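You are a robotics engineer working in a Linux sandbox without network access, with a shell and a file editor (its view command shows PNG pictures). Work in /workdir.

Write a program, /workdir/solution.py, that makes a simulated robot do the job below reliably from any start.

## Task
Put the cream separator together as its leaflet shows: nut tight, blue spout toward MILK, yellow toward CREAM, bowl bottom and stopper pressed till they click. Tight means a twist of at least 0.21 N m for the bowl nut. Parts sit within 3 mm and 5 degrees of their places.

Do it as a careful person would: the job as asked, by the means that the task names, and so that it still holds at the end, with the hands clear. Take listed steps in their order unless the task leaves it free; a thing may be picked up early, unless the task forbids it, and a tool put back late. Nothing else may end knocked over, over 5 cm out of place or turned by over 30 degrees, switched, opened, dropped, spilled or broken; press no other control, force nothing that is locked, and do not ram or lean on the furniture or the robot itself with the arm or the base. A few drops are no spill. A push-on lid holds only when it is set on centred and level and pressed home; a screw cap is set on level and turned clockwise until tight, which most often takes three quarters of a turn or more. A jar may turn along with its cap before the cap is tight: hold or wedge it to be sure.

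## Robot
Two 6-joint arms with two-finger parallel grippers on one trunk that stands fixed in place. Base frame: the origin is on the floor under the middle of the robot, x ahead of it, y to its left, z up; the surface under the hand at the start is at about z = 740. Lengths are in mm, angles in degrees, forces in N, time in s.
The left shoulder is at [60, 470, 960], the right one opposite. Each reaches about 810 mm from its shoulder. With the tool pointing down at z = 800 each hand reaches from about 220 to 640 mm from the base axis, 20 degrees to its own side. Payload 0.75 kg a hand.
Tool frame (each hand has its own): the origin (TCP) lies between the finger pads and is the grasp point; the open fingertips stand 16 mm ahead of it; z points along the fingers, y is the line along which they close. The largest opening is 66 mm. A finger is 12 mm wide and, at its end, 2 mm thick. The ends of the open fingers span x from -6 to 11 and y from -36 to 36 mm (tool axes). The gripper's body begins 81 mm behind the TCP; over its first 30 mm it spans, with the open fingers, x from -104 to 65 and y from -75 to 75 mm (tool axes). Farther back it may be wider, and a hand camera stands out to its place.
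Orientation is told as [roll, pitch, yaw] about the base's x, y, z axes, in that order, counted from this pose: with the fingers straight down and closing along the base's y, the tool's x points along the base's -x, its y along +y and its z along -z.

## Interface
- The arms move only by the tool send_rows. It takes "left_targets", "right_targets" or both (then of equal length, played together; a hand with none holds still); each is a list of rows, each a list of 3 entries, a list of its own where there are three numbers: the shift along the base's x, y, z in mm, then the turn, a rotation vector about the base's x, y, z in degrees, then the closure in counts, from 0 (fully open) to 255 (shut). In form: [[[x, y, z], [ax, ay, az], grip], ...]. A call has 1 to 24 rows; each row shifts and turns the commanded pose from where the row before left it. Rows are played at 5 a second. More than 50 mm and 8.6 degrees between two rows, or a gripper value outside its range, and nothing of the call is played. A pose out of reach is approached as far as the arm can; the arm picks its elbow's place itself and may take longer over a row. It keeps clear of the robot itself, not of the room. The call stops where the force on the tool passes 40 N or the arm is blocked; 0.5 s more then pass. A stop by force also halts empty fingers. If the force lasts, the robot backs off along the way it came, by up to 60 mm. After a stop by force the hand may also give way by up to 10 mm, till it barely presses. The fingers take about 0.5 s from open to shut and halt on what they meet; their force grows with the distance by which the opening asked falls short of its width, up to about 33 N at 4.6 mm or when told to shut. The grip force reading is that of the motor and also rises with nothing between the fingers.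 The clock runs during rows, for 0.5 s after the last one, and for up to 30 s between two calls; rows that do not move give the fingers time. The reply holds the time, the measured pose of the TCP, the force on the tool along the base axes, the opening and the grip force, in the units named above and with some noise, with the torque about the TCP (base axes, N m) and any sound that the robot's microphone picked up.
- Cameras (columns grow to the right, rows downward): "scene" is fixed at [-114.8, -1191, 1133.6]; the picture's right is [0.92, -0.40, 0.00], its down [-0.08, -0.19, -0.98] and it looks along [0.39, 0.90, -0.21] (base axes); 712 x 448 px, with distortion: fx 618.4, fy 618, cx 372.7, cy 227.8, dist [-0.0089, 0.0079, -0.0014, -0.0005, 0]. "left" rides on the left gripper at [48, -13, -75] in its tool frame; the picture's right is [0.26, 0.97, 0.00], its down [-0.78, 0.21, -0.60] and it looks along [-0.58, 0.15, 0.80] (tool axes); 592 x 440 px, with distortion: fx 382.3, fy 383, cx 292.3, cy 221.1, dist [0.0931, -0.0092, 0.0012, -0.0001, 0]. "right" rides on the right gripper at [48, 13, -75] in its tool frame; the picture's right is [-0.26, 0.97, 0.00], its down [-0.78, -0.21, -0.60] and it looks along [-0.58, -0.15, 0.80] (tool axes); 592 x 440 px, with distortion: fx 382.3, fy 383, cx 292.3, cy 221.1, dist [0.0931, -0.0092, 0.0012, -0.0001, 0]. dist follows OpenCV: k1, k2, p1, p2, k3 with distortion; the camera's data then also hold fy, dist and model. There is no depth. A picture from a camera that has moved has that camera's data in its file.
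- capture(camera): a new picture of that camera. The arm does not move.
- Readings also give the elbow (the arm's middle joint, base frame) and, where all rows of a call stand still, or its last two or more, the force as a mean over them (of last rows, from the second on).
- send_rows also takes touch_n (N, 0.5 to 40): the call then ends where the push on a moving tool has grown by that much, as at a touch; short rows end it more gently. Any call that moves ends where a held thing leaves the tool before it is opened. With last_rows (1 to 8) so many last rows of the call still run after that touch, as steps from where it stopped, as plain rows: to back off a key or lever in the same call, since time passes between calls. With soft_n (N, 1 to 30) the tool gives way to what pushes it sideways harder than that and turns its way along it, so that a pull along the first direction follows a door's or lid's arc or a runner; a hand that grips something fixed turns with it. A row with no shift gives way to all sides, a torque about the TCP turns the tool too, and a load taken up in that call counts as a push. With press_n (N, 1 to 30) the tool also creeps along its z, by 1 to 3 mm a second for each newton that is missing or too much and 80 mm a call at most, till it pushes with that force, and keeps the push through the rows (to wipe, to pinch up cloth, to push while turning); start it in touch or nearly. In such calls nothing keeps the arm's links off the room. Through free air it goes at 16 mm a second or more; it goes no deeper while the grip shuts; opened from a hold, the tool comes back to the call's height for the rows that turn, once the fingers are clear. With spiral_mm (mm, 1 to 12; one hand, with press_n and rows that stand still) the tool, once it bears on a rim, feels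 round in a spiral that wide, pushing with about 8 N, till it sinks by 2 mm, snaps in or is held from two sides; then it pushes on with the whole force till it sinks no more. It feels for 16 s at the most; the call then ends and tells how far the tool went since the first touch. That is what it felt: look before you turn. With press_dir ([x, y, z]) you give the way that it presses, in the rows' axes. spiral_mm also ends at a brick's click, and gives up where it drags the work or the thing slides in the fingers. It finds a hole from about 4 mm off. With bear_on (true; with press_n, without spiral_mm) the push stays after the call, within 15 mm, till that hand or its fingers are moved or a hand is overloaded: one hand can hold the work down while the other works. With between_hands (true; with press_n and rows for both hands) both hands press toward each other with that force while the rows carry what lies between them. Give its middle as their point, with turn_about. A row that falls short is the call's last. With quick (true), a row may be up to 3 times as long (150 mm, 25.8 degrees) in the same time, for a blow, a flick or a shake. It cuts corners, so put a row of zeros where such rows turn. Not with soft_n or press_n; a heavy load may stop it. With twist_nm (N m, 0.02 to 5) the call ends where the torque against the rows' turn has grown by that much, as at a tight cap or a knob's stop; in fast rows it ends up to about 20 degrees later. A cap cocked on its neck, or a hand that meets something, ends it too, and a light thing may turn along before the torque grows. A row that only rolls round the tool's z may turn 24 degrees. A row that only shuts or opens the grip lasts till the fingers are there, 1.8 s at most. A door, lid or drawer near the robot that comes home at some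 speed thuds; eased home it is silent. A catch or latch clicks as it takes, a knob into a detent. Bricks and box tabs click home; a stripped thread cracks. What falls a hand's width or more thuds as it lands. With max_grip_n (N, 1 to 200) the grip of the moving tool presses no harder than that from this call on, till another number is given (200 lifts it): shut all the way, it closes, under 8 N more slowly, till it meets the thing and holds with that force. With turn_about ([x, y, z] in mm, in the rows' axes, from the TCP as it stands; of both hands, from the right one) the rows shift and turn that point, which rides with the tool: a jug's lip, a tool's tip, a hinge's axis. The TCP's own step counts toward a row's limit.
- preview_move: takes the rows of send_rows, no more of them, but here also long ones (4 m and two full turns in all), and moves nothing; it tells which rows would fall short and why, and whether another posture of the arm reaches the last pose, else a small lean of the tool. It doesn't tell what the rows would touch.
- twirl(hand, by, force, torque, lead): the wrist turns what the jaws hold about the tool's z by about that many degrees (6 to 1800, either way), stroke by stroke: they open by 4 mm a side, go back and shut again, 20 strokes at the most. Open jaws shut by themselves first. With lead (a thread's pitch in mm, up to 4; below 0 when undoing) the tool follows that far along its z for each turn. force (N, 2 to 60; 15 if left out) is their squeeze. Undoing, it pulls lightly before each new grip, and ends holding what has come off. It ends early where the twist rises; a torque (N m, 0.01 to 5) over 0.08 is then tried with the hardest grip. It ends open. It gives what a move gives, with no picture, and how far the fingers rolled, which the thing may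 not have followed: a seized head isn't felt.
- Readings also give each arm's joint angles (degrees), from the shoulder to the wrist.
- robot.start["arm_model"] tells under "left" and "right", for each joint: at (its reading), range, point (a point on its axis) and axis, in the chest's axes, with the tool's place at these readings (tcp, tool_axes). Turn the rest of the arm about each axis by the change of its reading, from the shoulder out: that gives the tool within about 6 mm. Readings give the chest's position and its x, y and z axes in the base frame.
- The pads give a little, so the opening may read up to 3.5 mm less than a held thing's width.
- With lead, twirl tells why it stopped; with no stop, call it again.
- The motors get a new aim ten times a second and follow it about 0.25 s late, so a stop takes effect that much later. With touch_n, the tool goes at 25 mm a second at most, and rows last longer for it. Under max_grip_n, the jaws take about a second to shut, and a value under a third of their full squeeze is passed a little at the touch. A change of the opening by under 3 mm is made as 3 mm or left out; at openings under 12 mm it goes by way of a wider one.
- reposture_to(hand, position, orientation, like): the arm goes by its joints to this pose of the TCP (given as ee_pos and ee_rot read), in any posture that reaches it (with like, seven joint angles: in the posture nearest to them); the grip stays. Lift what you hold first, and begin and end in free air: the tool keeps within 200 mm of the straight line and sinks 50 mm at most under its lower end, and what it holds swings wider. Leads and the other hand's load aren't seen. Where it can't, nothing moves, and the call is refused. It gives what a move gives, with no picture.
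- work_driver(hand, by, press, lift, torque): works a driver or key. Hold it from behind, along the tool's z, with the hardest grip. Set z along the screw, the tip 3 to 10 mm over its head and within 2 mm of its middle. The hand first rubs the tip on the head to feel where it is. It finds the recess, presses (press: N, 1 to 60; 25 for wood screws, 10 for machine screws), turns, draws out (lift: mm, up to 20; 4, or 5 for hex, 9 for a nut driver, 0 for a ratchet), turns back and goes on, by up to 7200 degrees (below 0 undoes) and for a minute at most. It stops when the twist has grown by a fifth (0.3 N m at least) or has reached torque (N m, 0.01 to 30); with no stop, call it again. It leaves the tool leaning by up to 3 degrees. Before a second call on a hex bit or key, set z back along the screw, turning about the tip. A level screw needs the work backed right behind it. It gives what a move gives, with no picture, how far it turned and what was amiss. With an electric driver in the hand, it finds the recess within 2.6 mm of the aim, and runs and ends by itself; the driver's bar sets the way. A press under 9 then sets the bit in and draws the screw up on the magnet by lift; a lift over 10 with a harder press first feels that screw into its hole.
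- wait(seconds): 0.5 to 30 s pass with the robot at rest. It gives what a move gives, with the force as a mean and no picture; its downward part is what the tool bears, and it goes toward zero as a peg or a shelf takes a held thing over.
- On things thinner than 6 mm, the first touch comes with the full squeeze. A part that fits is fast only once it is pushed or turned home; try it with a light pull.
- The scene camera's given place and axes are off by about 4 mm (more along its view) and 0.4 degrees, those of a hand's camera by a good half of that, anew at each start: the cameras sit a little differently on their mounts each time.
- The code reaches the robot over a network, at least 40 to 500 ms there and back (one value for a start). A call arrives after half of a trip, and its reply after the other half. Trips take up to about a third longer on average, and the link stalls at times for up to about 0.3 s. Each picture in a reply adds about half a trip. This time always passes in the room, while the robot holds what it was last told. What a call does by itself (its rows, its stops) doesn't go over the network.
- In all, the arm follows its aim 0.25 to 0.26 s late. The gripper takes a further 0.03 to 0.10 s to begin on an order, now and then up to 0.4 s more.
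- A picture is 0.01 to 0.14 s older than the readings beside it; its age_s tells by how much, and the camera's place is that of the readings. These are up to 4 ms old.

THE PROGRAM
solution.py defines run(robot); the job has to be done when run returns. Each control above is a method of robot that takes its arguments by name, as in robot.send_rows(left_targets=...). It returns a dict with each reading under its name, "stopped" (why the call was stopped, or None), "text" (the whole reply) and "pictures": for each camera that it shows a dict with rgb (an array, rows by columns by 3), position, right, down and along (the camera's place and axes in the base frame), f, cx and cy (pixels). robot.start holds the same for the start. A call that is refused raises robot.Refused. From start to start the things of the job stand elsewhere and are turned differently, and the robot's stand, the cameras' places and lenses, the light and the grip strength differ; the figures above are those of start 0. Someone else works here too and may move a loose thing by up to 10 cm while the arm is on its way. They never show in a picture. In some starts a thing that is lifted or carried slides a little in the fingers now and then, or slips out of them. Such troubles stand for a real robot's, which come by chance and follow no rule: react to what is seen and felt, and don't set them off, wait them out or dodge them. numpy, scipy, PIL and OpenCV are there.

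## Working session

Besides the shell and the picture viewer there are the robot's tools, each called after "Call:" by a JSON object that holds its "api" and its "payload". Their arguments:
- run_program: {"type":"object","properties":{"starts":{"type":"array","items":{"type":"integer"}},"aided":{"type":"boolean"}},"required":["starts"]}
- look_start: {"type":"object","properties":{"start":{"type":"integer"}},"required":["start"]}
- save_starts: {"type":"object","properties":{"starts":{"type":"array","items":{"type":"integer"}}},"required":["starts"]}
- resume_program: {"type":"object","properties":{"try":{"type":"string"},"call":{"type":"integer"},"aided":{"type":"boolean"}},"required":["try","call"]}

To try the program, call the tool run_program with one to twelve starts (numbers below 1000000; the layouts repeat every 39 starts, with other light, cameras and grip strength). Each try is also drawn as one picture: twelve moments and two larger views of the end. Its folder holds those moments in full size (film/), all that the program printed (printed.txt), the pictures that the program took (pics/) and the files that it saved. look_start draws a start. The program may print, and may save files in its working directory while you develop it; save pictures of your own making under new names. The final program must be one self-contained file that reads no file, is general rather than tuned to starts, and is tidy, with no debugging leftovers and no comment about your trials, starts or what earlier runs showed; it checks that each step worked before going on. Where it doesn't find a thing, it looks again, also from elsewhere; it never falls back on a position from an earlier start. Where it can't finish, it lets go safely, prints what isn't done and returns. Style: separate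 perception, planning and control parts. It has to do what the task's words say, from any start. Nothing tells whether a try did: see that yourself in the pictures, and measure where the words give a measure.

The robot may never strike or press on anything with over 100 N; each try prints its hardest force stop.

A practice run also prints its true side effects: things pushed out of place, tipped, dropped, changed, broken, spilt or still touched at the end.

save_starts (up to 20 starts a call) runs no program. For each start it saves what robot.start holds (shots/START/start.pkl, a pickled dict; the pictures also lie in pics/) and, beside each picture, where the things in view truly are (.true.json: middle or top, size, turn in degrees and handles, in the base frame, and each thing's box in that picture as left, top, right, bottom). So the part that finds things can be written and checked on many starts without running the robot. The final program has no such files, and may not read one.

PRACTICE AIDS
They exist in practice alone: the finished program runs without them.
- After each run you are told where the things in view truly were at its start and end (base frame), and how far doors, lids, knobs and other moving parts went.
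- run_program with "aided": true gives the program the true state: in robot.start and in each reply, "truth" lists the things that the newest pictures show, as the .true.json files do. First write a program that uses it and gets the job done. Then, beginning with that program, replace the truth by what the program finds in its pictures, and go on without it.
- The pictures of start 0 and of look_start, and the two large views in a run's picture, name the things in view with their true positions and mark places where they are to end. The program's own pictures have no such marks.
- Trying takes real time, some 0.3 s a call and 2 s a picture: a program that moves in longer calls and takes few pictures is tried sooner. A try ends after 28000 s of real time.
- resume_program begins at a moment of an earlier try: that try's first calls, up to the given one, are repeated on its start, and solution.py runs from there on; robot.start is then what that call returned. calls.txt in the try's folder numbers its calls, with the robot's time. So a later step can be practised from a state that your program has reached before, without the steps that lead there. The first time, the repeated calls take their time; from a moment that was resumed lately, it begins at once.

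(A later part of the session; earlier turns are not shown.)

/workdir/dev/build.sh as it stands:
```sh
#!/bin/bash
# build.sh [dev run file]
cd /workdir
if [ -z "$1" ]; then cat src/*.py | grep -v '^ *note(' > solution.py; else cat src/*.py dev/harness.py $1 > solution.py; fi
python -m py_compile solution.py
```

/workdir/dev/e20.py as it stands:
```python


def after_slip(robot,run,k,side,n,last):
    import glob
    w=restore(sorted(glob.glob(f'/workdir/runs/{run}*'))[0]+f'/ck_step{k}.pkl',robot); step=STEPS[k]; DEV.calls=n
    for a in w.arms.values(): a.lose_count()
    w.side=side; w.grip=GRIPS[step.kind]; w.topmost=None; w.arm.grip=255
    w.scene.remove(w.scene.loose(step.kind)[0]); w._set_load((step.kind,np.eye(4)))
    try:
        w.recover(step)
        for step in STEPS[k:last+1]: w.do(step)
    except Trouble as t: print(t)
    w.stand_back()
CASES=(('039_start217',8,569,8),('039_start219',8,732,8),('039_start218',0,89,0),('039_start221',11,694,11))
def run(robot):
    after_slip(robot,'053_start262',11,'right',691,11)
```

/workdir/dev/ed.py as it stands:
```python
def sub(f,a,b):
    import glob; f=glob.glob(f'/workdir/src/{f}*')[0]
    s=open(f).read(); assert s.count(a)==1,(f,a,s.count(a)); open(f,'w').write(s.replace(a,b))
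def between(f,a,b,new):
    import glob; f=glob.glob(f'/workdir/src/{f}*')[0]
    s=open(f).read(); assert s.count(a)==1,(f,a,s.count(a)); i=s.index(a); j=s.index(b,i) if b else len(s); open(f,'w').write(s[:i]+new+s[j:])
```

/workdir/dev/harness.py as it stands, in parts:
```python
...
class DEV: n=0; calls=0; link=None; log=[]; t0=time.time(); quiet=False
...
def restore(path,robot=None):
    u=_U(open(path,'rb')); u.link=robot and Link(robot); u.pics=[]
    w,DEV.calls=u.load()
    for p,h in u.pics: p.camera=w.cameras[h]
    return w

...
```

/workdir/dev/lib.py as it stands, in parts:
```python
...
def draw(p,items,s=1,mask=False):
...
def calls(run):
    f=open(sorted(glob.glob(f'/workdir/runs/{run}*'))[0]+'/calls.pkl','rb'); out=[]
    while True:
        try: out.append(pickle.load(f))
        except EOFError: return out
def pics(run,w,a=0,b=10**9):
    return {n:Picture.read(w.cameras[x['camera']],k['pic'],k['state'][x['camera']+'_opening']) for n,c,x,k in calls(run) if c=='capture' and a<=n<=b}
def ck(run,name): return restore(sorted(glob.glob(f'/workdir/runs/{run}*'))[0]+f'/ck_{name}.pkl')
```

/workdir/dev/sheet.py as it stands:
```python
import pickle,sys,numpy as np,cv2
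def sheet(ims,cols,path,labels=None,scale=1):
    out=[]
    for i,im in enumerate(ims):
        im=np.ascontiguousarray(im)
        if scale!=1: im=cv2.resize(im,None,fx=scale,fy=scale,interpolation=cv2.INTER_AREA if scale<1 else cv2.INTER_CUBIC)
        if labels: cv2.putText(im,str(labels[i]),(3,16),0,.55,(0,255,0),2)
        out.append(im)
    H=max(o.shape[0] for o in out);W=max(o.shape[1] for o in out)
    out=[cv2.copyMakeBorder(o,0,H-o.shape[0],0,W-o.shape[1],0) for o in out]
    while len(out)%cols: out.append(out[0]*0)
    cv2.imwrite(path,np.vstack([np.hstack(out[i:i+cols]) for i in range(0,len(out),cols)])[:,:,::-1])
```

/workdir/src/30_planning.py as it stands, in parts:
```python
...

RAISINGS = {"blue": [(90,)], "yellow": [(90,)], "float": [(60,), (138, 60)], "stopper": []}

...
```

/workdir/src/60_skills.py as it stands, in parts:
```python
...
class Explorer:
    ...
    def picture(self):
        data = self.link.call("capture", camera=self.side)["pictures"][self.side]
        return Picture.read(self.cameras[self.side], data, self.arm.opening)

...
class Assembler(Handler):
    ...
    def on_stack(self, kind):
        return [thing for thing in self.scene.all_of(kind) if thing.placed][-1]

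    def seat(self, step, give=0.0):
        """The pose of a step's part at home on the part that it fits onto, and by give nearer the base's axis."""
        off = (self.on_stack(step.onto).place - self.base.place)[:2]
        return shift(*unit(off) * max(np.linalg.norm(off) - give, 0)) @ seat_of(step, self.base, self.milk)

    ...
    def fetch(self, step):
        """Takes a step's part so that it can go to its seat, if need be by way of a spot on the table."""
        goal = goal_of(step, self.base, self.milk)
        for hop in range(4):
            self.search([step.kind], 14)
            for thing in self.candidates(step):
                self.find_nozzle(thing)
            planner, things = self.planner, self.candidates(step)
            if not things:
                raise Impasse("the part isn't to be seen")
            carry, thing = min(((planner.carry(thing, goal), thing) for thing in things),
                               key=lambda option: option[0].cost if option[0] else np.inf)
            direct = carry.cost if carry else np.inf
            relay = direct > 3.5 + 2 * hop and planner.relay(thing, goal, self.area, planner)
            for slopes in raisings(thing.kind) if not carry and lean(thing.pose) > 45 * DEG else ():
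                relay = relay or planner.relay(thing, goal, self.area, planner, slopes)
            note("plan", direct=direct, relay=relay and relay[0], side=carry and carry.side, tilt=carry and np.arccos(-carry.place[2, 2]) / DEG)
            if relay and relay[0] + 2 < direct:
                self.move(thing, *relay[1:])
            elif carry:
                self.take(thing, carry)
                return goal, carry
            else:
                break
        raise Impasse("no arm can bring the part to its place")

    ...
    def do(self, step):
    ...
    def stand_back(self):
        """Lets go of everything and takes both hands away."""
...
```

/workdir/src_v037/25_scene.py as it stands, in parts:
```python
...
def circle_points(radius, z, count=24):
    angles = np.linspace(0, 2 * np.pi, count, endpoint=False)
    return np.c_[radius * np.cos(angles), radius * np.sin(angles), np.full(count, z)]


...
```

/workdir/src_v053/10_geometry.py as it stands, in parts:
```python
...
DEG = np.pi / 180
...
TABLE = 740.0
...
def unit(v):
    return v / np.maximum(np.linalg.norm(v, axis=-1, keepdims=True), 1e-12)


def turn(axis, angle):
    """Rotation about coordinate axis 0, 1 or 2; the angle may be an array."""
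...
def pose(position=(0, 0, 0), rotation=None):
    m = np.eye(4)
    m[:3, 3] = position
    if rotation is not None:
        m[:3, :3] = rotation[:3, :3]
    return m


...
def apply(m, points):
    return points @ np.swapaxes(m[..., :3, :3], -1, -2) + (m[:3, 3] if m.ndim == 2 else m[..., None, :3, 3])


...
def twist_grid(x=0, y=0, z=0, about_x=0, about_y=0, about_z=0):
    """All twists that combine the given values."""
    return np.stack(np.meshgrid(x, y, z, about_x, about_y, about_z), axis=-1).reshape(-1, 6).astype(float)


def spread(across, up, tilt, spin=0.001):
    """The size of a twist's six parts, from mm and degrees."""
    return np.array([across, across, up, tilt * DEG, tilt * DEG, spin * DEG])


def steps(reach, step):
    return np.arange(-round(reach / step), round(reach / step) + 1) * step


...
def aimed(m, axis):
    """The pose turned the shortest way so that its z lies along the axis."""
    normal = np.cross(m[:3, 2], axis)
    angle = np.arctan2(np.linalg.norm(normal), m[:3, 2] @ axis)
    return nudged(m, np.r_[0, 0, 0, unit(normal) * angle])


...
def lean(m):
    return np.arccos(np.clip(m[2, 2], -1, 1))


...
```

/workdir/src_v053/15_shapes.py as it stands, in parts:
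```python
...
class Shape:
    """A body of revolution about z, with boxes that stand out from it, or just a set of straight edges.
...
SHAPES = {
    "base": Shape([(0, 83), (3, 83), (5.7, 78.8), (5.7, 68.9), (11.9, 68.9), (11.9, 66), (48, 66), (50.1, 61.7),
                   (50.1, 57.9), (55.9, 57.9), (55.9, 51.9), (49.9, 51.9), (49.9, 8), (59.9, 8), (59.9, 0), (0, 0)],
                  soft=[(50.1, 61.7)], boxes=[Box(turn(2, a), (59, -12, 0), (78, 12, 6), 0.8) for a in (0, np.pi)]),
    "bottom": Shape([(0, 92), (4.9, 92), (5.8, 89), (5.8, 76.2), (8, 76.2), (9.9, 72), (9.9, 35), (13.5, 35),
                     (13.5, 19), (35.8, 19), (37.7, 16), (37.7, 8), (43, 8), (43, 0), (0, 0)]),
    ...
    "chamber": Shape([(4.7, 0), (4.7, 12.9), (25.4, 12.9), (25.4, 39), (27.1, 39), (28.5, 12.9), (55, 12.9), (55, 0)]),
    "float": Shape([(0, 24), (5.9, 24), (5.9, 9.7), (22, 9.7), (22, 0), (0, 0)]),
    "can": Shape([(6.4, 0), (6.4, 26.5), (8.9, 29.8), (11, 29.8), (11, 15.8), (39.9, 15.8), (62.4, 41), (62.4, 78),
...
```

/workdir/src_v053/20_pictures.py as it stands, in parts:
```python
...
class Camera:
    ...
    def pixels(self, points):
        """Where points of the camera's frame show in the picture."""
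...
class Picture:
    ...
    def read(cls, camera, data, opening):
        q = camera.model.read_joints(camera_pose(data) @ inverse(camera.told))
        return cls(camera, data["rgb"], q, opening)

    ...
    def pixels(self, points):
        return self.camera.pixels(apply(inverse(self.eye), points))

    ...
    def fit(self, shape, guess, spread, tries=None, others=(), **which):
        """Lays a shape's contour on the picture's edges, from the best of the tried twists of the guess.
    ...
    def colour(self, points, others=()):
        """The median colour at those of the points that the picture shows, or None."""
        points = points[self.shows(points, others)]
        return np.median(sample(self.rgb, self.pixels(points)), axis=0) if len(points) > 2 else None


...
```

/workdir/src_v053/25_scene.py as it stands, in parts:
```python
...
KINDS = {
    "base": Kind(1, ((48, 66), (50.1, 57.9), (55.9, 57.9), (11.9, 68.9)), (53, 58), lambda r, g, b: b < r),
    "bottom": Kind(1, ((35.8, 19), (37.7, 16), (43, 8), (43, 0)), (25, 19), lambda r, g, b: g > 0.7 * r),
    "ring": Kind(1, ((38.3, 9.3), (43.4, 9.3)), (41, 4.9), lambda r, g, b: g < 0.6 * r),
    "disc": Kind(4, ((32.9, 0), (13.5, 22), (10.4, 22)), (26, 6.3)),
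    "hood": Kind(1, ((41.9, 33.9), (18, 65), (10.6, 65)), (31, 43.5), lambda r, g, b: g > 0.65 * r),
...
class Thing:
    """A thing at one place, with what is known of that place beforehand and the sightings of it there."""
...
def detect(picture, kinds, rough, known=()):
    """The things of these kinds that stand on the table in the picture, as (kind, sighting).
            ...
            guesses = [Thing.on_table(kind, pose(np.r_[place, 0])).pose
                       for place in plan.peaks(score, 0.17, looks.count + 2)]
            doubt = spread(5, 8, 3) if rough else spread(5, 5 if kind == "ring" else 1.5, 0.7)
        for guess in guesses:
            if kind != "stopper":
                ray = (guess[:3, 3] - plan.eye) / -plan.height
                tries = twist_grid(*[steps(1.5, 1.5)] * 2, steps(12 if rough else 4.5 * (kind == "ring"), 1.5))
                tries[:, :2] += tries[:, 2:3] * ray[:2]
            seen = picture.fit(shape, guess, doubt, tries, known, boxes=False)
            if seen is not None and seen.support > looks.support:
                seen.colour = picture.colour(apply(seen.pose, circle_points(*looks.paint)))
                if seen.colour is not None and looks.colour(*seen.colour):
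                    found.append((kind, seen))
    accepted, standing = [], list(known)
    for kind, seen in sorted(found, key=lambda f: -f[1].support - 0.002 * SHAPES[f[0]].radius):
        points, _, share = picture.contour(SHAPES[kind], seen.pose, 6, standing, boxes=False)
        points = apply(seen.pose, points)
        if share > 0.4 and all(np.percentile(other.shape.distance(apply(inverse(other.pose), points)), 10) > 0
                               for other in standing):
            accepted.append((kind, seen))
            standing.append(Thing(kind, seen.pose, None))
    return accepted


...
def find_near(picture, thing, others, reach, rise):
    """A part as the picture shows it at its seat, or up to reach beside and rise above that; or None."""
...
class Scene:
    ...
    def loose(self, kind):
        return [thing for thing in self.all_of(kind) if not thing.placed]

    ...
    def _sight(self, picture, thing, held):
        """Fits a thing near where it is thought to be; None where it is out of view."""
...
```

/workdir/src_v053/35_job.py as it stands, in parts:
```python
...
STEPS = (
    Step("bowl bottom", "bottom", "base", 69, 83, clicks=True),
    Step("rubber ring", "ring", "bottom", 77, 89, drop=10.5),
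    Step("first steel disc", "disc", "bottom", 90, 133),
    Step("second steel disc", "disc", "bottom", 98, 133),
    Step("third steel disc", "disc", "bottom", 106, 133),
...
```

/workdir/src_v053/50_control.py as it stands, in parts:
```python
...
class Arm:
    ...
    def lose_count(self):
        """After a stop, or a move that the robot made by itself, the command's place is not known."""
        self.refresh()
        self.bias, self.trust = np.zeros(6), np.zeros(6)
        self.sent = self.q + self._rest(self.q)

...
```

View /workdir/pics/ns.png

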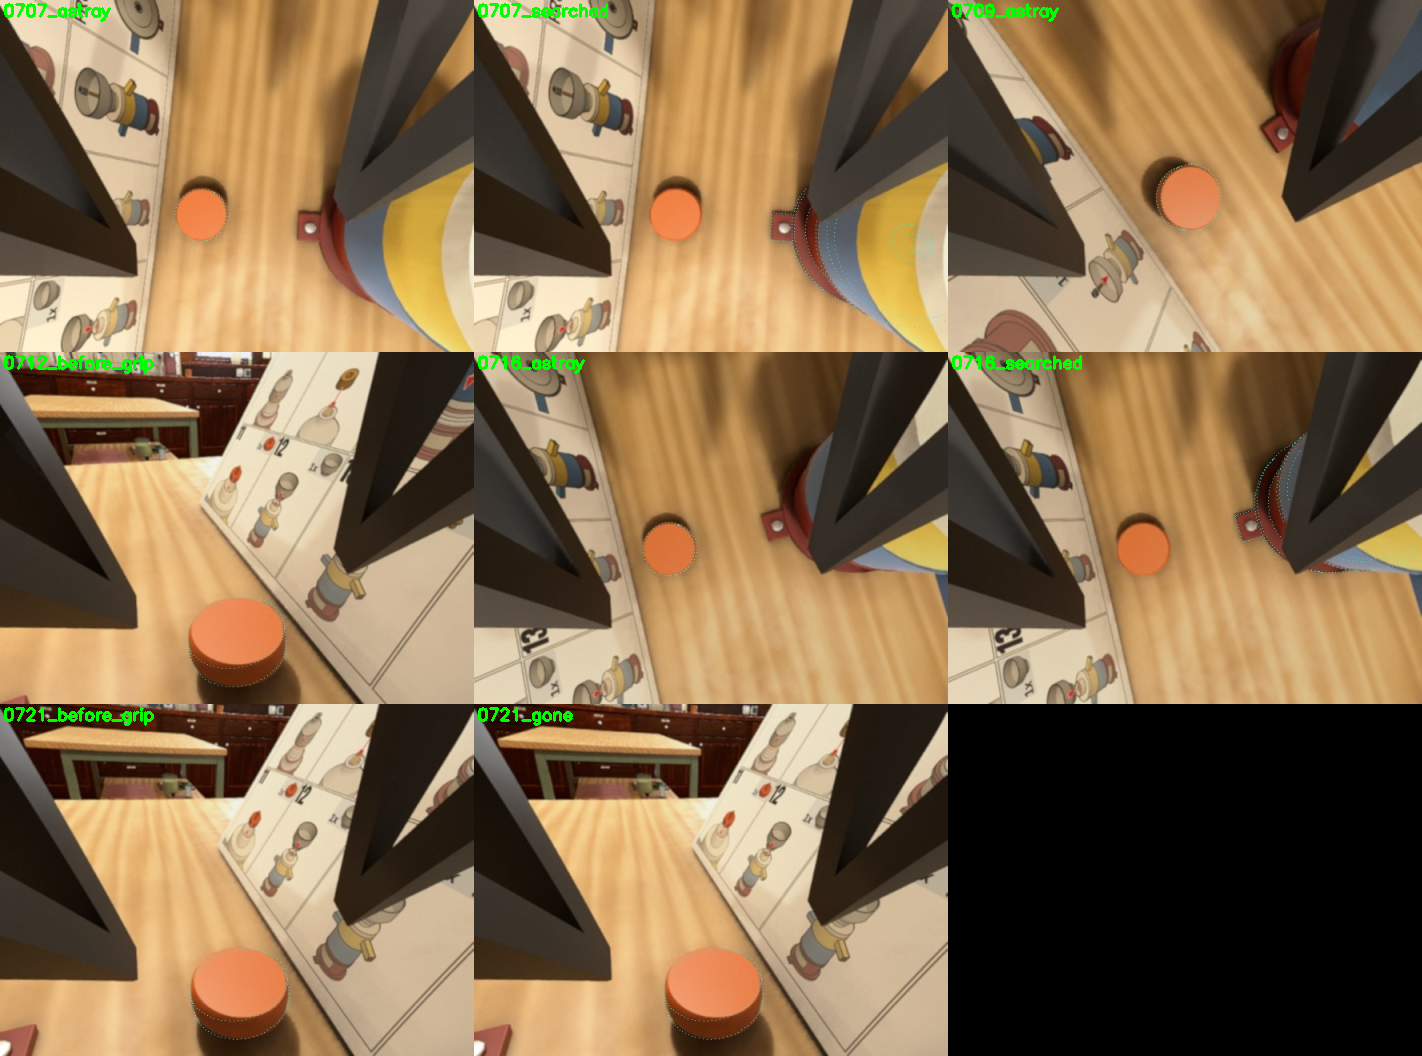

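```bash
cd /workdir; export OMP_NUM_THREADS=1; cat > /tmp/e.py <<'EOF'
exec(open('dev/ed.py').read())
sub('25','''                           boxes=False)
        if seen is not None:
            seen.colour = picture.colour(apply(seen.pose, circle_points(*KINDS[thing.kind].paint)), others)
        return seen
''','''                           boxes=False)
        if seen is not None and seen.support <= KINDS[thing.kind].again and thing.fallen:
            tries = twist_grid(*[steps(4.5, 1.5)] * 3, *[steps(9, 3) * DEG] * 2)
            seen = picture.fit(thing.shape, thing.pose, spread(4, 4, 6), tries, others, boxes=False) or seen
        if seen is not None:
            seen.colour = picture.colour(apply(seen.pose, circle_points(*KINDS[thing.kind].paint)), others)
        return seen
''')
EOF
python /tmp/e.py; sed -n 1,118p src/25_scene.py; grep -n "def fit" -A48 src/20_pictures.py
```

```text
# ======================================================================================
# Perception: finding the parts, and the arms' errors with them
# ======================================================================================

@dataclass(frozen=True)
class Kind:
    """How a thing is known: by its clearest circles, and by the colour along one more; each is (radius, height).

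    Support is the share of its contour that has to show for it to be found, again the share for finding it again.
    """
    count: int
    circles: tuple
    paint: tuple
    colour: object = lambda r, g, b: True
    support: float = 0.55
    again: float = 0.44


KINDS = {
    "base": Kind(1, ((48, 66), (50.1, 57.9), (55.9, 57.9), (11.9, 68.9)), (53, 58), lambda r, g, b: b < r),
    "bottom": Kind(1, ((35.8, 19), (37.7, 16), (43, 8), (43, 0)), (25, 19), lambda r, g, b: g > 0.7 * r),
    "ring": Kind(1, ((38.3, 9.3), (43.4, 9.3)), (41, 4.9), lambda r, g, b: g < 0.6 * r),
    "disc": Kind(4, ((32.9, 0), (13.5, 22), (10.4, 22)), (26, 6.3)),
    "hood": Kind(1, ((41.9, 33.9), (18, 65), (10.6, 65)), (31, 43.5), lambda r, g, b: g > 0.65 * r),
    "nut": Kind(1, ((15.8, 14), (6.1, 14)), (11, 14), lambda r, g, b: b < 0.66 * r, support=0.5, again=0.39),
    "blue": Kind(1, ((45.8, 65), (49.1, 65), (54.9, 58)), (52.5, 58), lambda r, g, b: b > 0.95 * r),
    "yellow": Kind(1, ((45.8, 53), (49.1, 53), (54.9, 46)), (52.5, 46), lambda r, g, b: b < 0.8 * g and g > 0.65 * r),
    "chamber": Kind(1, ((55, 12.9), (27.1, 39), (25.4, 39)), (42, 13), lambda r, g, b: b > 0.45 * r),
    "float": Kind(1, ((22, 9.7), (22, 0), (5.9, 24)), (15, 9.8), lambda r, g, b: g < 0.62 * r),
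    "can": Kind(1, ((64.9, 78), (62.4, 78)), (25, 16)),
    "holder": Kind(1, ((24, 22), (6.6, 22)), (15, 22), lambda r, g, b: g > 0.58 * r),
    "stopper": Kind(1, (), (9.3, 78), lambda r, g, b: r < 130, support=0.46, again=0.3),
}

REVERSIBLE = ("ring", "nut")
ALL_ROUND = np.arange(0, 360, 0.25) * DEG
DISC_PITCH = 8.0
KNOB = 78.0
STOPPER_RESTS = ((9.5, 91.3), (17.0, 84.5))
LYING_STOPPER = Shape(edges=[[(x0 - KNOB, side * r0, 0), (x1 - KNOB, side * r1, 0)] for side in (-1, 1)
                             for r0, x0, r1, x1 in ((9.2, 87, 9.2, 68), (4, 66, 4, 21), (6, 14, 6, 4), (0, 88, 8, 88))])


def axis_difference(a, b):
    """The twist that nudges b's origin and axis onto a's."""
    return np.concatenate([a[..., :3, 3] - b[..., :3, 3], np.cross(b[..., :3, 2], a[..., :3, 2])], axis=-1)


class Thing:
    """A thing at one place, with what is known of that place beforehand and the sightings of it there."""

    def __init__(self, kind, at, doubt):
        self.kind, self.shape = kind, SHAPES[kind]
        self.pose, self.anchor, self.doubt = at, at, doubt
        self.sightings = []
        self.votes = np.zeros(len(ALL_ROUND))
        self.placed = False

    @classmethod
    def on_table(cls, kind, at):
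        if kind == "stopper":
            level = aimed(at, unit(at[:3, 2] * [1, 1, 0]))
            return cls(kind, pose(np.r_[at[:2, 3], TABLE + 10], level), spread(50, 3, 5, 20))
        if lean(at) > 60 * DEG:
            return cls(kind, at, spread(50, 3, 5))
        upright = pose(np.r_[at[:2, 3], TABLE + (4.5 if kind == "ring" else 0)], aimed(at, UP))
        return cls(kind, upright, spread(50, 5, 1) if kind == "ring" else spread(50, 0.1, 0.05))

    @property
    def place(self):
        return self.pose[:3, 3]

    @property
    def lowest(self):
        return apply(self.pose, self.shape.points)[:, 2].min()

    @property
    def evidence(self):
        return np.inf if self.placed else sum((seen.support - 0.4) * seen.share for seen in self.sightings)

    @property
    def paleness(self):
        """Blue over red: low for brass, high for steel."""
        ratios = [seen.colour[2] / seen.colour[0] for seen in self.sightings if seen.colour is not None]
        return np.median(ratios or [1.0])

    @property
    def turn_unknown(self):
        return bool(self.shape.boxes) and self.votes.max() < 0.3

    def shown_in(self, picture):
        return any(seen.q is picture.q for seen in self.sightings)

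    def orient(self, picture, others):
        """Turns the thing about its axis to where its boxes fit the pictures so far best."""
        unturned = aimed(pose(self.place, self.anchor), self.pose[:3, 2])
        self.votes += np.maximum(picture.turn_scores(self.shape, unturned, ALL_ROUND, others), 0) ** 2
        self.pose = unturned @ turn(2, ALL_ROUND[self.votes.argmax()])


def stopper_guesses(picture, plan):
    """Poses of a lying stopper whose knob would be one of the dark, colourless spots."""
    dull = plan.at_height(sample(picture.dullness, plan.pixels), 12)
    spot, around = (cv2.GaussianBlur(dull, (0, 0), size / plan.cell) for size in (4, 14))
    points, directions = LYING_STOPPER.contour(np.zeros(3), 4)
    tries = twist_grid(steps(6, 1.5), steps(6, 1.5), about_z=np.arange(0, 360, 2.5) * DEG)
    for place in plan.peaks(spot - around, 0.15, 4):
        poses = nudged(pose(np.r_[place, TABLE + 12]), tries)
        scores = picture.agreement(points, directions, poses)
        scores += 0.6 * sample(spot, (poses[:, :2, 3] - plan.corner) / plan.cell)
        for height, tilt in STOPPER_RESTS if scores.max() > 0.45 else ():
            knob = poses[scores.argmax()]
            knob = nudged(knob, np.r_[(knob[:3, 3] - plan.eye) * (12 - height) / plan.height, 0, 0, 0])
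            yield from knob @ turn(2, steps(6, 3) * DEG) @ turn(1, tilt * DEG) @ shift(z=-KNOB)


225:    def fit(self, shape, guess, spread, tries=None, others=(), **which):
226-        """Lays a shape's contour on the picture's edges, from the best of the tried twists of the guess.
227-
228-        The spread says how far the truth may be from that. Returns None where too little is in view.
229-        """
230-        if tries is not None:
231-            points, directions, _ = self.contour(shape, guess, 9, **which)
232-            poses = nudged(guess, tries)
233-            guess = poses[self.agreement(points, directions, poses).argmax()]
234-        at, eye = guess, self.eye
235-        prior = np.diag(1 / np.square(spread))
236-        for windows in ((4, 4, 3), (3, 2.5, 2.5)):
237-            points, directions, share = self.contour(shape, at, 3, others, **which)
238-            if len(points) < 12:
239-                return None
240-            for window in windows:
241-                relative = inverse(eye) @ at
242-                pixels, normals = self._trace(points, directions, relative)
243-                offsets, clear = self._edges(pixels, normals, window)
244-                seen = apply(relative, points)
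245-                scaled = normals * self.camera.focal / seen[:, 2:]
246-                push = np.c_[scaled, -(scaled * seen[:, :2]).sum(1) / seen[:, 2]] @ eye[:3, :3].T
247-                rows = np.c_[push, np.cross(points @ at[:3, :3].T, push)]
248-                trust = clear / (1 + (offsets / (0.22 * window)) ** 2)
249-                weight = rows.T @ (trust[:, None] * rows)
250-                pull = rows.T @ (trust * offsets) - prior @ difference(at, guess)
251-                at = nudged(at, np.linalg.solve(weight + prior, pull))
252-        support = float(np.mean(clear / (1 + (offsets / 0.9) ** 4)))
253-        return Sighting(self.camera, self.q, inverse(eye) @ at, weight, support, share)
254-
255-    def turn_scores(self, shape, at, angles, others=()):
256-        """For each turn of the pose about its axis, how clearly the picture shows the shape's boxes there."""
257-        scores = []
258-        for sector in np.array_split(angles, int(np.ptp(angles) / (15 * DEG)) + 1):
259-            points, directions, _ = self.contour(shape, at @ turn(2, sector.mean()), 3, others, rims=False)
260-            scores.append(self.agreement(points, directions, at @ turn(2, sector)) * min(len(points) / 30, 1))
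261-        return np.concatenate(scores)
262-
263-    def turned_to_fit(self, shape, at, reach=50 * DEG):
264-        """The pose, turned about its axis by up to reach to where the shape's boxes show; None if they don't."""
265-        angles = steps(reach, 0.25 * DEG)
266-        scores = self.turn_scores(shape, at, angles)
267-        return at @ turn(2, angles[scores.argmax()]) if scores.max() > np.median(scores) + 0.22 else None
268-
269-    def colour(self, points, others=()):
270-        """The median colour at those of the points that the picture shows, or None."""
271-        points = points[self.shows(points, others)]
272-        return np.median(sample(self.rgb, self.pixels(points)), axis=0) if len(points) > 2 else None
273-
```

```bash
cd /workdir; export OMP_NUM_THREADS=1; cat > /tmp/e.py <<'EOF'
exec(open('dev/ed.py').read())
sub('25','''    @property
    def evidence(self):''','''    @property
    def fallen(self):
        """Whether it lies on its side or upside down. The stopper always lies."""
        return self.kind != "stopper" and lean(self.pose) > 45 * DEG

    @property
    def evidence(self):''')
sub('60','''if not carry and lean(thing.pose) > 45 * DEG else ():''','''if not carry and thing.fallen else ():''')
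sub('30',''', "stopper": []}''','''}''')
EOF
python /tmp/e.py; cat > dev/t88.py <<'EOF'
from lib import *
w=ck('054_start262','step11'); C=calls('054_start262'); P=pics('054_start262',w)
ims=[]
for n,at,ax in ((712,[585.2,-107.7,762.9],[.13,-.06,-.99]),(721,[585.2,-107.7,762],[.15,-.12,-.98]),(731,[586.5,-107.4,760.9],[-.05,-.1,-.99]),(739,[585.4,-108.6,760],[.09,.1,-.99]),(748,[587,-108.8,762.2],[-.12,.1,-.99]),(756,[586.9,-109,761.2],[-.1,.05,-.99])):
    p=P[n]; t=Thing('float',aimed(pose(at),unit(ax)),None)
    s=w.scene._sight(p,t,())
    print(n,round(s.support,2),s.pose[:3,3],s.pose[:3,2])
    u,v=p.pixels(s.pose[:3,3][None])[0]; im=draw(p,[(t.shape,s.pose)],3)[::-1,::-1]
    u,v=int(u*3),int(v*3); ims.append(np.pad(im,((300,300),(300,300),(0,0)))[v+300-260:v+300+180,u+300-230:u+300+230][::-1,::-1].copy())
sheet(ims,3,'/workdir/pics/ns.png',['']*6,1)
EOF
cd dev; python t88.py
```

```text
712 0.42 [ 586.49 -106.71  762.31] [-0.02 -0.06 -1.  ]
721 0.48 [ 586.37 -104.78  759.48] [ 0.05 -0.02 -1.  ]
731 0.42 [ 586.31 -107.68  762.93] [-0.04 -0.07 -1.  ]
739 0.43 [ 586.48 -107.42  762.42] [-0.02 -0.07 -1.  ]
748 0.55 [ 586.68 -107.55  761.48] [ 0.   -0.01 -1.  ]
756 0.51 [ 587.26 -105.4   759.34] [ 0.06 -0.03 -1.  ]
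```

View /workdir/pics/ns.png

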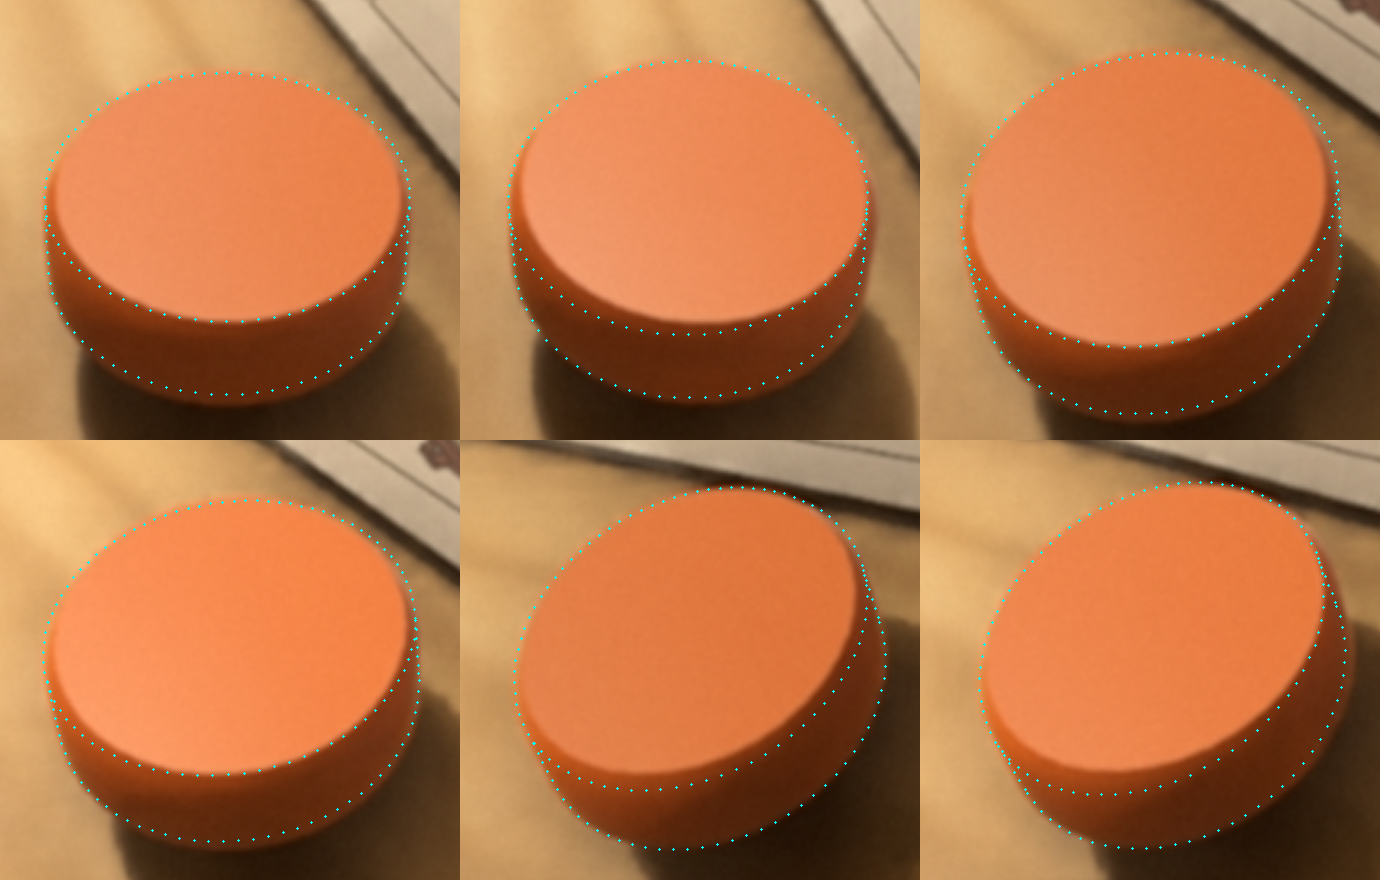

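```bash
cd /workdir; export OMP_NUM_THREADS=1; cat > dev/t89.py <<'EOF'
from lib import *
import re
w=ck('054_start262','step11'); P=pics('054_start262',w)
down=[(P[n],pose([586,-107,763])@turn(0,np.pi)) for n in (712,721,731,739,748,756,707,709)]
up=[]
for run in ('053_start258','053_start259','053_start260','053_start261','053_start263','053_start264','053_start262','053_start265'):
    w=ck(run,'step11'); f=w.scene.loose('float')
    if not f: continue
    n0=DEV.calls
    for n,p in pics(run,w,n0,n0+8).items():
        s=w.scene._sight(p,f[0],())
        if s and s.support>.45: up.append((p,s.pose))
print(len(up))
def score(shape):
    a=[p.fit(shape,at,spread(4,4,6),twist_grid(*[steps(3,1)]*3,*[steps(2,2)*DEG]*2),(),boxes=False) for p,at in down]
    b=[p.fit(shape,at,spread(3,2,1,3),twist_grid(*[steps(1.5,.75)]*2),(),boxes=False) for p,at in up]
    return f"down {np.mean([s.support for s in a]):.3f} z {np.mean([s.pose[2,3] for s in a]):.1f}  up {np.mean([s.support for s in b]):.3f} min {np.min([s.support for s in b]):.2f} dz {np.mean([s.pose[2,3]-TABLE for s in b]):.2f}"
print('old',score(SHAPES['float']))
for top in (9.7,10):
  for r0 in (20.3,20.7,21.1):
    for c in (1.3,2,2.7):
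      for soft in (0,1):
        print(top,r0,c,soft,score(Shape([(0,24),(5.9,24),(5.9,top),(22,top),(22,c),(r0,0),(0,0)],soft=[(22,c)]*soft)),flush=True)
EOF
cd dev; time python t89.py
```

```text
18
old down 0.537 z 760.3  up 0.601 min 0.41 dz -0.28
9.7 20.3 1.3 0 down 0.590 z 763.8  up 0.633 min 0.41 dz -0.19
9.7 20.3 1.3 1 down 0.732 z 764.6  up 0.646 min 0.52 dz -0.02
9.7 20.3 2 0 down 0.614 z 764.2  up 0.636 min 0.41 dz -0.01
9.7 20.3 2 1 down 0.734 z 764.6  up 0.646 min 0.52 dz -0.02
9.7 20.3 2.7 0 down 0.610 z 764.4  up 0.625 min 0.42 dz 0.09
9.7 20.3 2.7 1 down 0.729 z 764.7  up 0.646 min 0.52 dz 0.00
9.7 20.7 1.3 0 down 0.585 z 763.1  up 0.633 min 0.41 dz -0.19
9.7 20.7 1.3 1 down 0.694 z 763.9  up 0.646 min 0.52 dz -0.02
9.7 20.7 2 0 down 0.585 z 763.4  up 0.637 min 0.41 dz -0.01
9.7 20.7 2 1 down 0.697 z 763.9  up 0.646 min 0.52 dz -0.01
9.7 20.7 2.7 0 down 0.580 z 763.4  up 0.621 min 0.38 dz 0.10
9.7 20.7 2.7 1 down 0.688 z 764.0  up 0.637 min 0.46 dz 0.02
9.7 21.1 1.3 0 down 0.507 z 762.2  up 0.633 min 0.41 dz -0.19
9.7 21.1 1.3 1 down 0.584 z 763.2  up 0.646 min 0.52 dz -0.02
9.7 21.1 2 0 down 0.504 z 762.4  up 0.637 min 0.38 dz -0.03
9.7 21.1 2 1 down 0.582 z 763.2  up 0.644 min 0.48 dz -0.03
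9.7 21.1 2.7 0 down 0.503 z 762.7  up 0.620 min 0.37 dz 0.06
9.7 21.1 2.7 1 down 0.575 z 763.4  up 0.634 min 0.44 dz -0.01
10 20.3 1.3 0 down 0.589 z 763.5  up 0.627 min 0.41 dz -0.41
10 20.3 1.3 1 down 0.730 z 764.3  up 0.647 min 0.52 dz -0.18
10 20.3 2 0 down 0.612 z 763.9  up 0.637 min 0.41 dz -0.26
10 20.3 2 1 down 0.732 z 764.3  up 0.647 min 0.53 dz -0.18
10 20.3 2.7 0 down 0.611 z 764.2  up 0.634 min 0.42 dz -0.11
10 20.3 2.7 1 down 0.727 z 764.4  up 0.647 min 0.52 dz -0.15
10 20.7 1.3 0 down 0.619 z 763.0  up 0.627 min 0.41 dz -0.41
10 20.7 1.3 1 down 0.744 z 763.8  up 0.647 min 0.52 dz -0.18
10 20.7 2 0 down 0.621 z 763.3  up 0.638 min 0.41 dz -0.26
10 20.7 2 1 down 0.746 z 763.8  up 0.648 min 0.53 dz -0.18
10 20.7 2.7 0 down 0.616 z 763.3  up 0.632 min 0.38 dz -0.10
10 20.7 2.7 1 down 0.735 z 763.8  up 0.642 min 0.46 dz -0.15
10 21.1 1.3 0 down 0.528 z 762.1  up 0.627 min 0.41 dz -0.41
10 21.1 1.3 1 down 0.614 z 763.2  up 0.647 min 0.52 dz -0.18
10 21.1 2 0 down 0.526 z 762.3  up 0.637 min 0.39 dz -0.28
10 21.1 2 1 down 0.615 z 763.2  up 0.644 min 0.48 dz -0.21
10 21.1 2.7 0 down 0.526 z 762.6  up 0.628 min 0.37 dz -0.15
10 21.1 2.7 1 down 0.607 z 763.3  up 0.638 min 0.44 dz -0.20
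real	0m20.386s
user	0m17.476s
sys	0m2.740s
```

```bash
cd /workdir; export OMP_NUM_THREADS=1; cp -r src /tmp/src_before_chamfer; cat > /tmp/e.py <<'EOF'
exec(open('dev/ed.py').read())
sub('15','''Shape([(0, 24), (5.9, 24), (5.9, 9.7), (22, 9.7), (22, 0), (0, 0)]),''','''Shape([(0, 24), (5.9, 24), (5.9, 9.8), (22, 9.8), (22, 2), (20.5, 0), (0, 0)], soft=[(22, 2)]),''')
EOF
python /tmp/e.py; cat > dev/t90.py <<'EOF'
from lib import *
new=SHAPES['float']; old=Shape([(0, 24), (5.9, 24), (5.9, 9.7), (22, 9.7), (22, 0), (0, 0)])
for s in range(258,270):
    run=f'053_start{s}'; SHAPES['float']=new
    w=ck(run,'step0'); f=w.scene.loose('float')[0]; n0=DEV.calls; P=pics(run,w,0,n0); out=[]
    for shape in (old,new):
        SHAPES['float']=shape; good=[];bad=[]
        for n,p in P.items():
            for k,seen in detect(p,['float'],False,[t for t in w.scene.things if t is not f]):
                (good if np.linalg.norm((seen.pose[:3,3]-f.place)[:2])<8 else bad).append(round(seen.support,2))
        out.append((good,bad))
    # seated
    SHAPES['float']=new
    try:
        w=ck(run,'step12'); n1=DEV.calls
    except Exception: print(s,out); continue
    fl=w.on_stack('float'); w.topmost=fl; n,p=list(pics(run,w,n1-3,n1).items())[-1]; r=[]
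    for shape in (old,new):
        SHAPES['float']=shape; t=Thing('float',w.seat(STEPS[11]),None); others=[o for o in w.scene.things if o.placed and o is not fl]
        x=find_near(p,t,others,3,7); seen=x and p.fit(shape,x.pose,spread(2,.3,.2),None,others,boxes=False)
        r.append(x and ((x.place-t.place).round(1),round(seen.support,2),round(seen.share,2)))
    print(s,out,r,flush=True)
EOF
cd dev; time python t90.py
```

```text
258 [([0.58, 0.62, 0.6, 0.55], []), ([0.68, 0.7, 0.76], [])] [(array([-0.5, -1.1,  0.4]), 0.77, np.float64(0.65)), (array([-0.5, -1.1,  0.4]), 0.78, np.float64(0.8))]
259 [([0.66, 0.57, 0.59], []), ([0.73, 0.74, 0.7], [])] [(array([ 0.4, -1. ,  0.3]), 0.78, np.float64(0.94)), (array([ 0.3, -1. ,  0.3]), 0.78, np.float64(1.0))]
260 [([0.65, 0.72, 0.7, 0.65, 0.64], []), ([0.74, 0.75, 0.75, 0.75, 0.74], [])] [(array([-1.2, -0. ,  0.2]), 0.82, np.float64(0.83)), (array([-1.2, -0.1,  0.2]), 0.83, np.float64(0.93))]
261 [([0.64], []), ([0.72], [])] [(array([-0.7,  1.4,  0.2]), 0.81, np.float64(0.59)), (array([-0.7,  1.4,  0.2]), 0.82, np.float64(0.74))]
262 [([0.75, 0.65, 0.58], []), ([0.59, 0.78, 0.77, 0.67, 0.63], [])]
263 [([0.67, 0.7], []), ([0.73, 0.76], [])] [(array([-0.5, -0.8,  0.1]), 0.79, np.float64(0.72)), (array([-0.5, -0.8,  0.1]), 0.8, np.float64(0.85))]
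264 [([0.63], []), ([0.69], [])] [(array([0.9, 0.9, 0.3]), 0.72, np.float64(1.0)), (array([0.8, 0.8, 0.4]), 0.72, np.float64(1.0))]
265 [([0.75], []), ([0.76], [])] [(array([-0. ,  0.6,  0.3]), 0.76, np.float64(0.71)), (array([-0.1,  0.6,  0.3]), 0.76, np.float64(0.85))]
266 [([0.66, 0.7, 0.63], []), ([0.72, 0.78, 0.74], [])] [(array([ 0.4, -0. ,  0.3]), 0.83, np.float64(0.75)), (array([ 0.4, -0.1,  0.2]), 0.84, np.float64(0.88))]
267 [([0.67, 0.77, 0.57], []), ([0.76, 0.79, 0.68], [])] [(array([ 0. , -0.2,  0.2]), 0.81, np.float64(0.92)), (array([-0. , -0.2,  0.2]), 0.81, np.float64(1.0))]
268 [([0.65, 0.61, 0.69, 0.63], []), ([0.68, 0.69, 0.76, 0.69], [])] [(array([-0.8,  0. ,  0.3]), 0.68, np.float64(0.78)), (array([-0.9,  0. ,  0.3]), 0.71, np.float64(0.9))]
269 [([0.8], []), ([0.81], [])] [(array([-0.3,  0.8,  0.2]), 0.78, np.float64(0.78)), (array([-0.4,  0.7,  0.2]), 0.78, np.float64(0.9))]
real	0m40.196s
user	0m38.195s
sys	0m2.839s
```

```bash
cd /workdir; dev/build.sh dev/e20.py
```

```text
(no output)
```

Call:
{"api": "resume_program", "payload": {"try": "053_start262", "call": 691}}

```text
start 262: the program ran to its end; ended at 1193 s after 39 calls; force stops 0; side effects: none; picture: runs/055_start262/film.png
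truly, at the start (base frame, mm): steel disc middle [378.0, -7.0, 751.0], turned -172.0 degrees; steel disc middle [412.0, 188.0, 751.0], turned -75.0 degrees; steel disc middle [256.0, 295.0, 751.0], turned 129.0 degrees; brass top disc middle [598.0, 279.0, 751.0], turned 98.0 degrees; bowl hood middle [521.0, 121.0, 772.0], turned 110.0 degrees; blue milk spout middle [280.0, -239.0, 772.0], turned 77.0 degrees; yellow cream spout middle [426.0, -298.0, 766.0], turned -90.0 degrees; float chamber middle [318.0, -461.0, 759.0], turned 165.0 degrees; orange float middle [524.0, -44.0, 752.0], turned -22.0 degrees; milk can middle [633.0, -443.0, 779.0], turned -103.0 degrees; bowl bottom middle [260.0, 45.0, 786.0], turned -102.0 degrees; bowl nut middle [665.0, 187.0, 747.0], turned -161.0 degrees; can stopper middle [394.0, 94.0, 750.0], turned 143.0 degrees; stopper holder middle [260.0, -100.0, 751.0], turned -90.0 degrees; separator leaflet middle [718.0, -108.0, 873.0], turned -91.0 degrees
truly, at the end (base frame, mm): blue milk spout middle [421.0, -76.0, 830.0], turned -90.0 degrees; yellow cream spout middle [421.0, -127.0, 882.0], turned -90.0 degrees; float chamber middle [422.0, -103.0, 921.0], turned -150.0 degrees; milk can middle [633.0, -443.0, 779.0], turned -103.0 degrees; can stopper middle [394.0, 94.0, 750.0], turned 143.0 degrees; ring rest middle [249.0, 172.0, 744.0], turned -87.0 degrees
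float: there is no spot to set the part down
```

```bash
cd /workdir; cut -c1-240 runs/055_start262/notes.txt | head -70
```

```text
[693] held scores=[0.61 0.54] moved=[-2.91 -1.33  4.82 -0.51  1.9   0.01]
[699] near s=[(0.71, np.float64(0.87), array([-2.7, -1.1,  0.3])), (0.74, np.float64(0.87), array([-2.8, -1.1,  1. ]))]
[699] seated off=[-2.74 -1.08  0.28  0.08 -0.06 -0.  ]
[699] checkpoint step11 call=699 t=11.44
[699] ==== float 
[699] plan direct=0.66 relay=False side=right tilt=0.00
[701] before grip there=True fresh=True s=0.75 share=0.81 off=[-0.04 -0.16  0.23  0.45 -0.63 -0.  ] votes=0.00
[704] before grip there=True fresh=True s=0.71 share=0.74 off=[ 0.02  0.02 -0.24  0.03  0.01  0.  ] votes=0.00
[707] at grip miss=[ 0.72 -0.2   0.68  0.25 -0.06  0.3 ]
[708] closed miss=[ 1.18 -0.69 -1.74 -0.14  0.05  0.  ] opening=10.50 width=11.80 f=[2.3 0.8 6. ]
[711] held scores=[0.71 0.63] moved=[ 1.29 -0.63 -0.46 -0.21  0.05 -0.  ]
[713] held scores=[0.71 0.71] moved=[ 0.09  0.   -0.14 -0.12 -0.18  0.  ]
[714] down z=208.00 miss=[-2.06 -0.26  0.   -0.25  0.27 -0.17] f=[0.5 0.8 2. ]
[715] held scores=[0.73 0.73] moved=[-0.08 -0.06  0.03 -0.23  0.2   0.  ]
[718] entry miss=[ 0.68  0.06  0.68 -0.05  0.05 -0.06] f=[5.  4.8 2.1]
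[719] in miss=[ 1.1  -0.4   1.39  0.1  -0.08 -0.15] f=[4.2 4.3 0.8]
[720] in miss=[-0.6  -2.19  8.56 -0.33  0.19 -0.03] f=[-3.2 -3.3 -0.9]
[721] in miss=[-0.81  0.04 -1.02 -0.11 -0.02 -0.01] f=[0.8 0.1 1. ]
[728] near s=[(0.62, np.float64(1.0), array([-0.2,  0.2,  0.1])), (0.62, np.float64(1.0), array([-0.3,  0.2,  0.4]))]
[728] seated off=[-0.17  0.21  0.13 -0.01 -0.03  0.  ]
[728] misfit share=0.72 off=[ 1.4  -1.66  0.13 -0.01 -0.03  0.  ]
```

```bash
cd /workdir; sed -n 688,696p runs/055_start262/calls.txt | cut -c1-200; cd dev; python - <<'EOF'
from lib import *
for r in ('053_start262','054_start262','055_start262'):
    for n,c,a,k in calls(r):
        if 690<=n<=693: print(r,n,c,k.get('time_s'),k.get('right_ee_pos'),k.get('right_opening'),k.get('stopped'))
EOF
```

```text
688 1136.6 s send_rows
689 1138.3 s send_rows
690 1138.6 s capture
691 1143.6 s send_rows
692 1144.6 s send_rows
693 1145.0 s capture
694 1147.0 s send_rows
695 1148.0 s send_rows
696 1149.1 s send_rows
053_start262 690 capture None None None None
053_start262 691 send_rows 1142.8 [528.7, -188.2, 1061.0] 0.0 stopped in row 12 (right hand): the held thing left the tool; the commanded pose is now the measured one
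053_start262 692 send_rows 1143.8 [530.2, -187.3, 1061.1] 0.0 None
053_start262 693 send_rows 1145.1 [529.7, -187.5, 1061.0] 19.9 None
054_start262 692 send_rows 1143.9 [530.1, -187.3, 1061.2] 0.0 None
054_start262 693 send_rows 1145.1 [529.6, -187.5, 1061.1] 19.9 None
055_start262 692 send_rows 1144.6 [424.8, -106.4, 979.0] 10.7 None
055_start262 693 capture None None None None
```

```bash
cd /workdir; cat > dev/e20.py <<'EOF'


def run(robot):
    w=restore('/workdir/runs/054_start262/ck_step11.pkl',robot)
    for a in w.arms.values(): a.lose_count()
    try: w.do(STEPS[11])
    except Trouble as t: print(t)
    w.stand_back()
EOF
dev/build.sh dev/e20.py
```

```text
(no output)
```

Call:
{"api": "resume_program", "payload": {"try": "054_start262", "call": 697}}

```text
start 262: the program ran to its end; ended at 1302 s after 113 calls; force stops 0; side effects: none; picture: runs/056_start262/film.png
truly, at the start (base frame, mm): steel disc middle [378.0, -7.0, 751.0], turned -172.0 degrees; steel disc middle [412.0, 188.0, 751.0], turned -75.0 degrees; steel disc middle [256.0, 295.0, 751.0], turned 129.0 degrees; brass top disc middle [598.0, 279.0, 751.0], turned 98.0 degrees; bowl hood middle [521.0, 121.0, 772.0], turned 110.0 degrees; blue milk spout middle [280.0, -239.0, 772.0], turned 77.0 degrees; yellow cream spout middle [426.0, -298.0, 766.0], turned -90.0 degrees; float chamber middle [318.0, -461.0, 759.0], turned 165.0 degrees; orange float middle [524.0, -44.0, 752.0], turned -22.0 degrees; milk can middle [633.0, -443.0, 779.0], turned -103.0 degrees; bowl bottom middle [260.0, 45.0, 786.0], turned -102.0 degrees; bowl nut middle [665.0, 187.0, 747.0], turned -161.0 degrees; can stopper middle [394.0, 94.0, 750.0], turned 143.0 degrees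; stopper holder middle [260.0, -100.0, 751.0], turned -90.0 degrees; separator leaflet middle [718.0, -108.0, 873.0], turned -91.0 degrees
truly, at the end (base frame, mm): blue milk spout middle [420.0, -76.0, 830.0], turned -89.0 degrees; yellow cream spout middle [419.0, -127.0, 882.0], turned -94.0 degrees; float chamber middle [422.0, -103.0, 921.0], turned -160.0 degrees; milk can middle [633.0, -443.0, 779.0], turned -103.0 degrees; can stopper middle [394.0, 94.0, 750.0], turned 143.0 degrees; ring rest middle [249.0, 172.0, 744.0], turned -87.0 degrees
float: the part stands askew in its seat
float: the part stands askew in its seat
```

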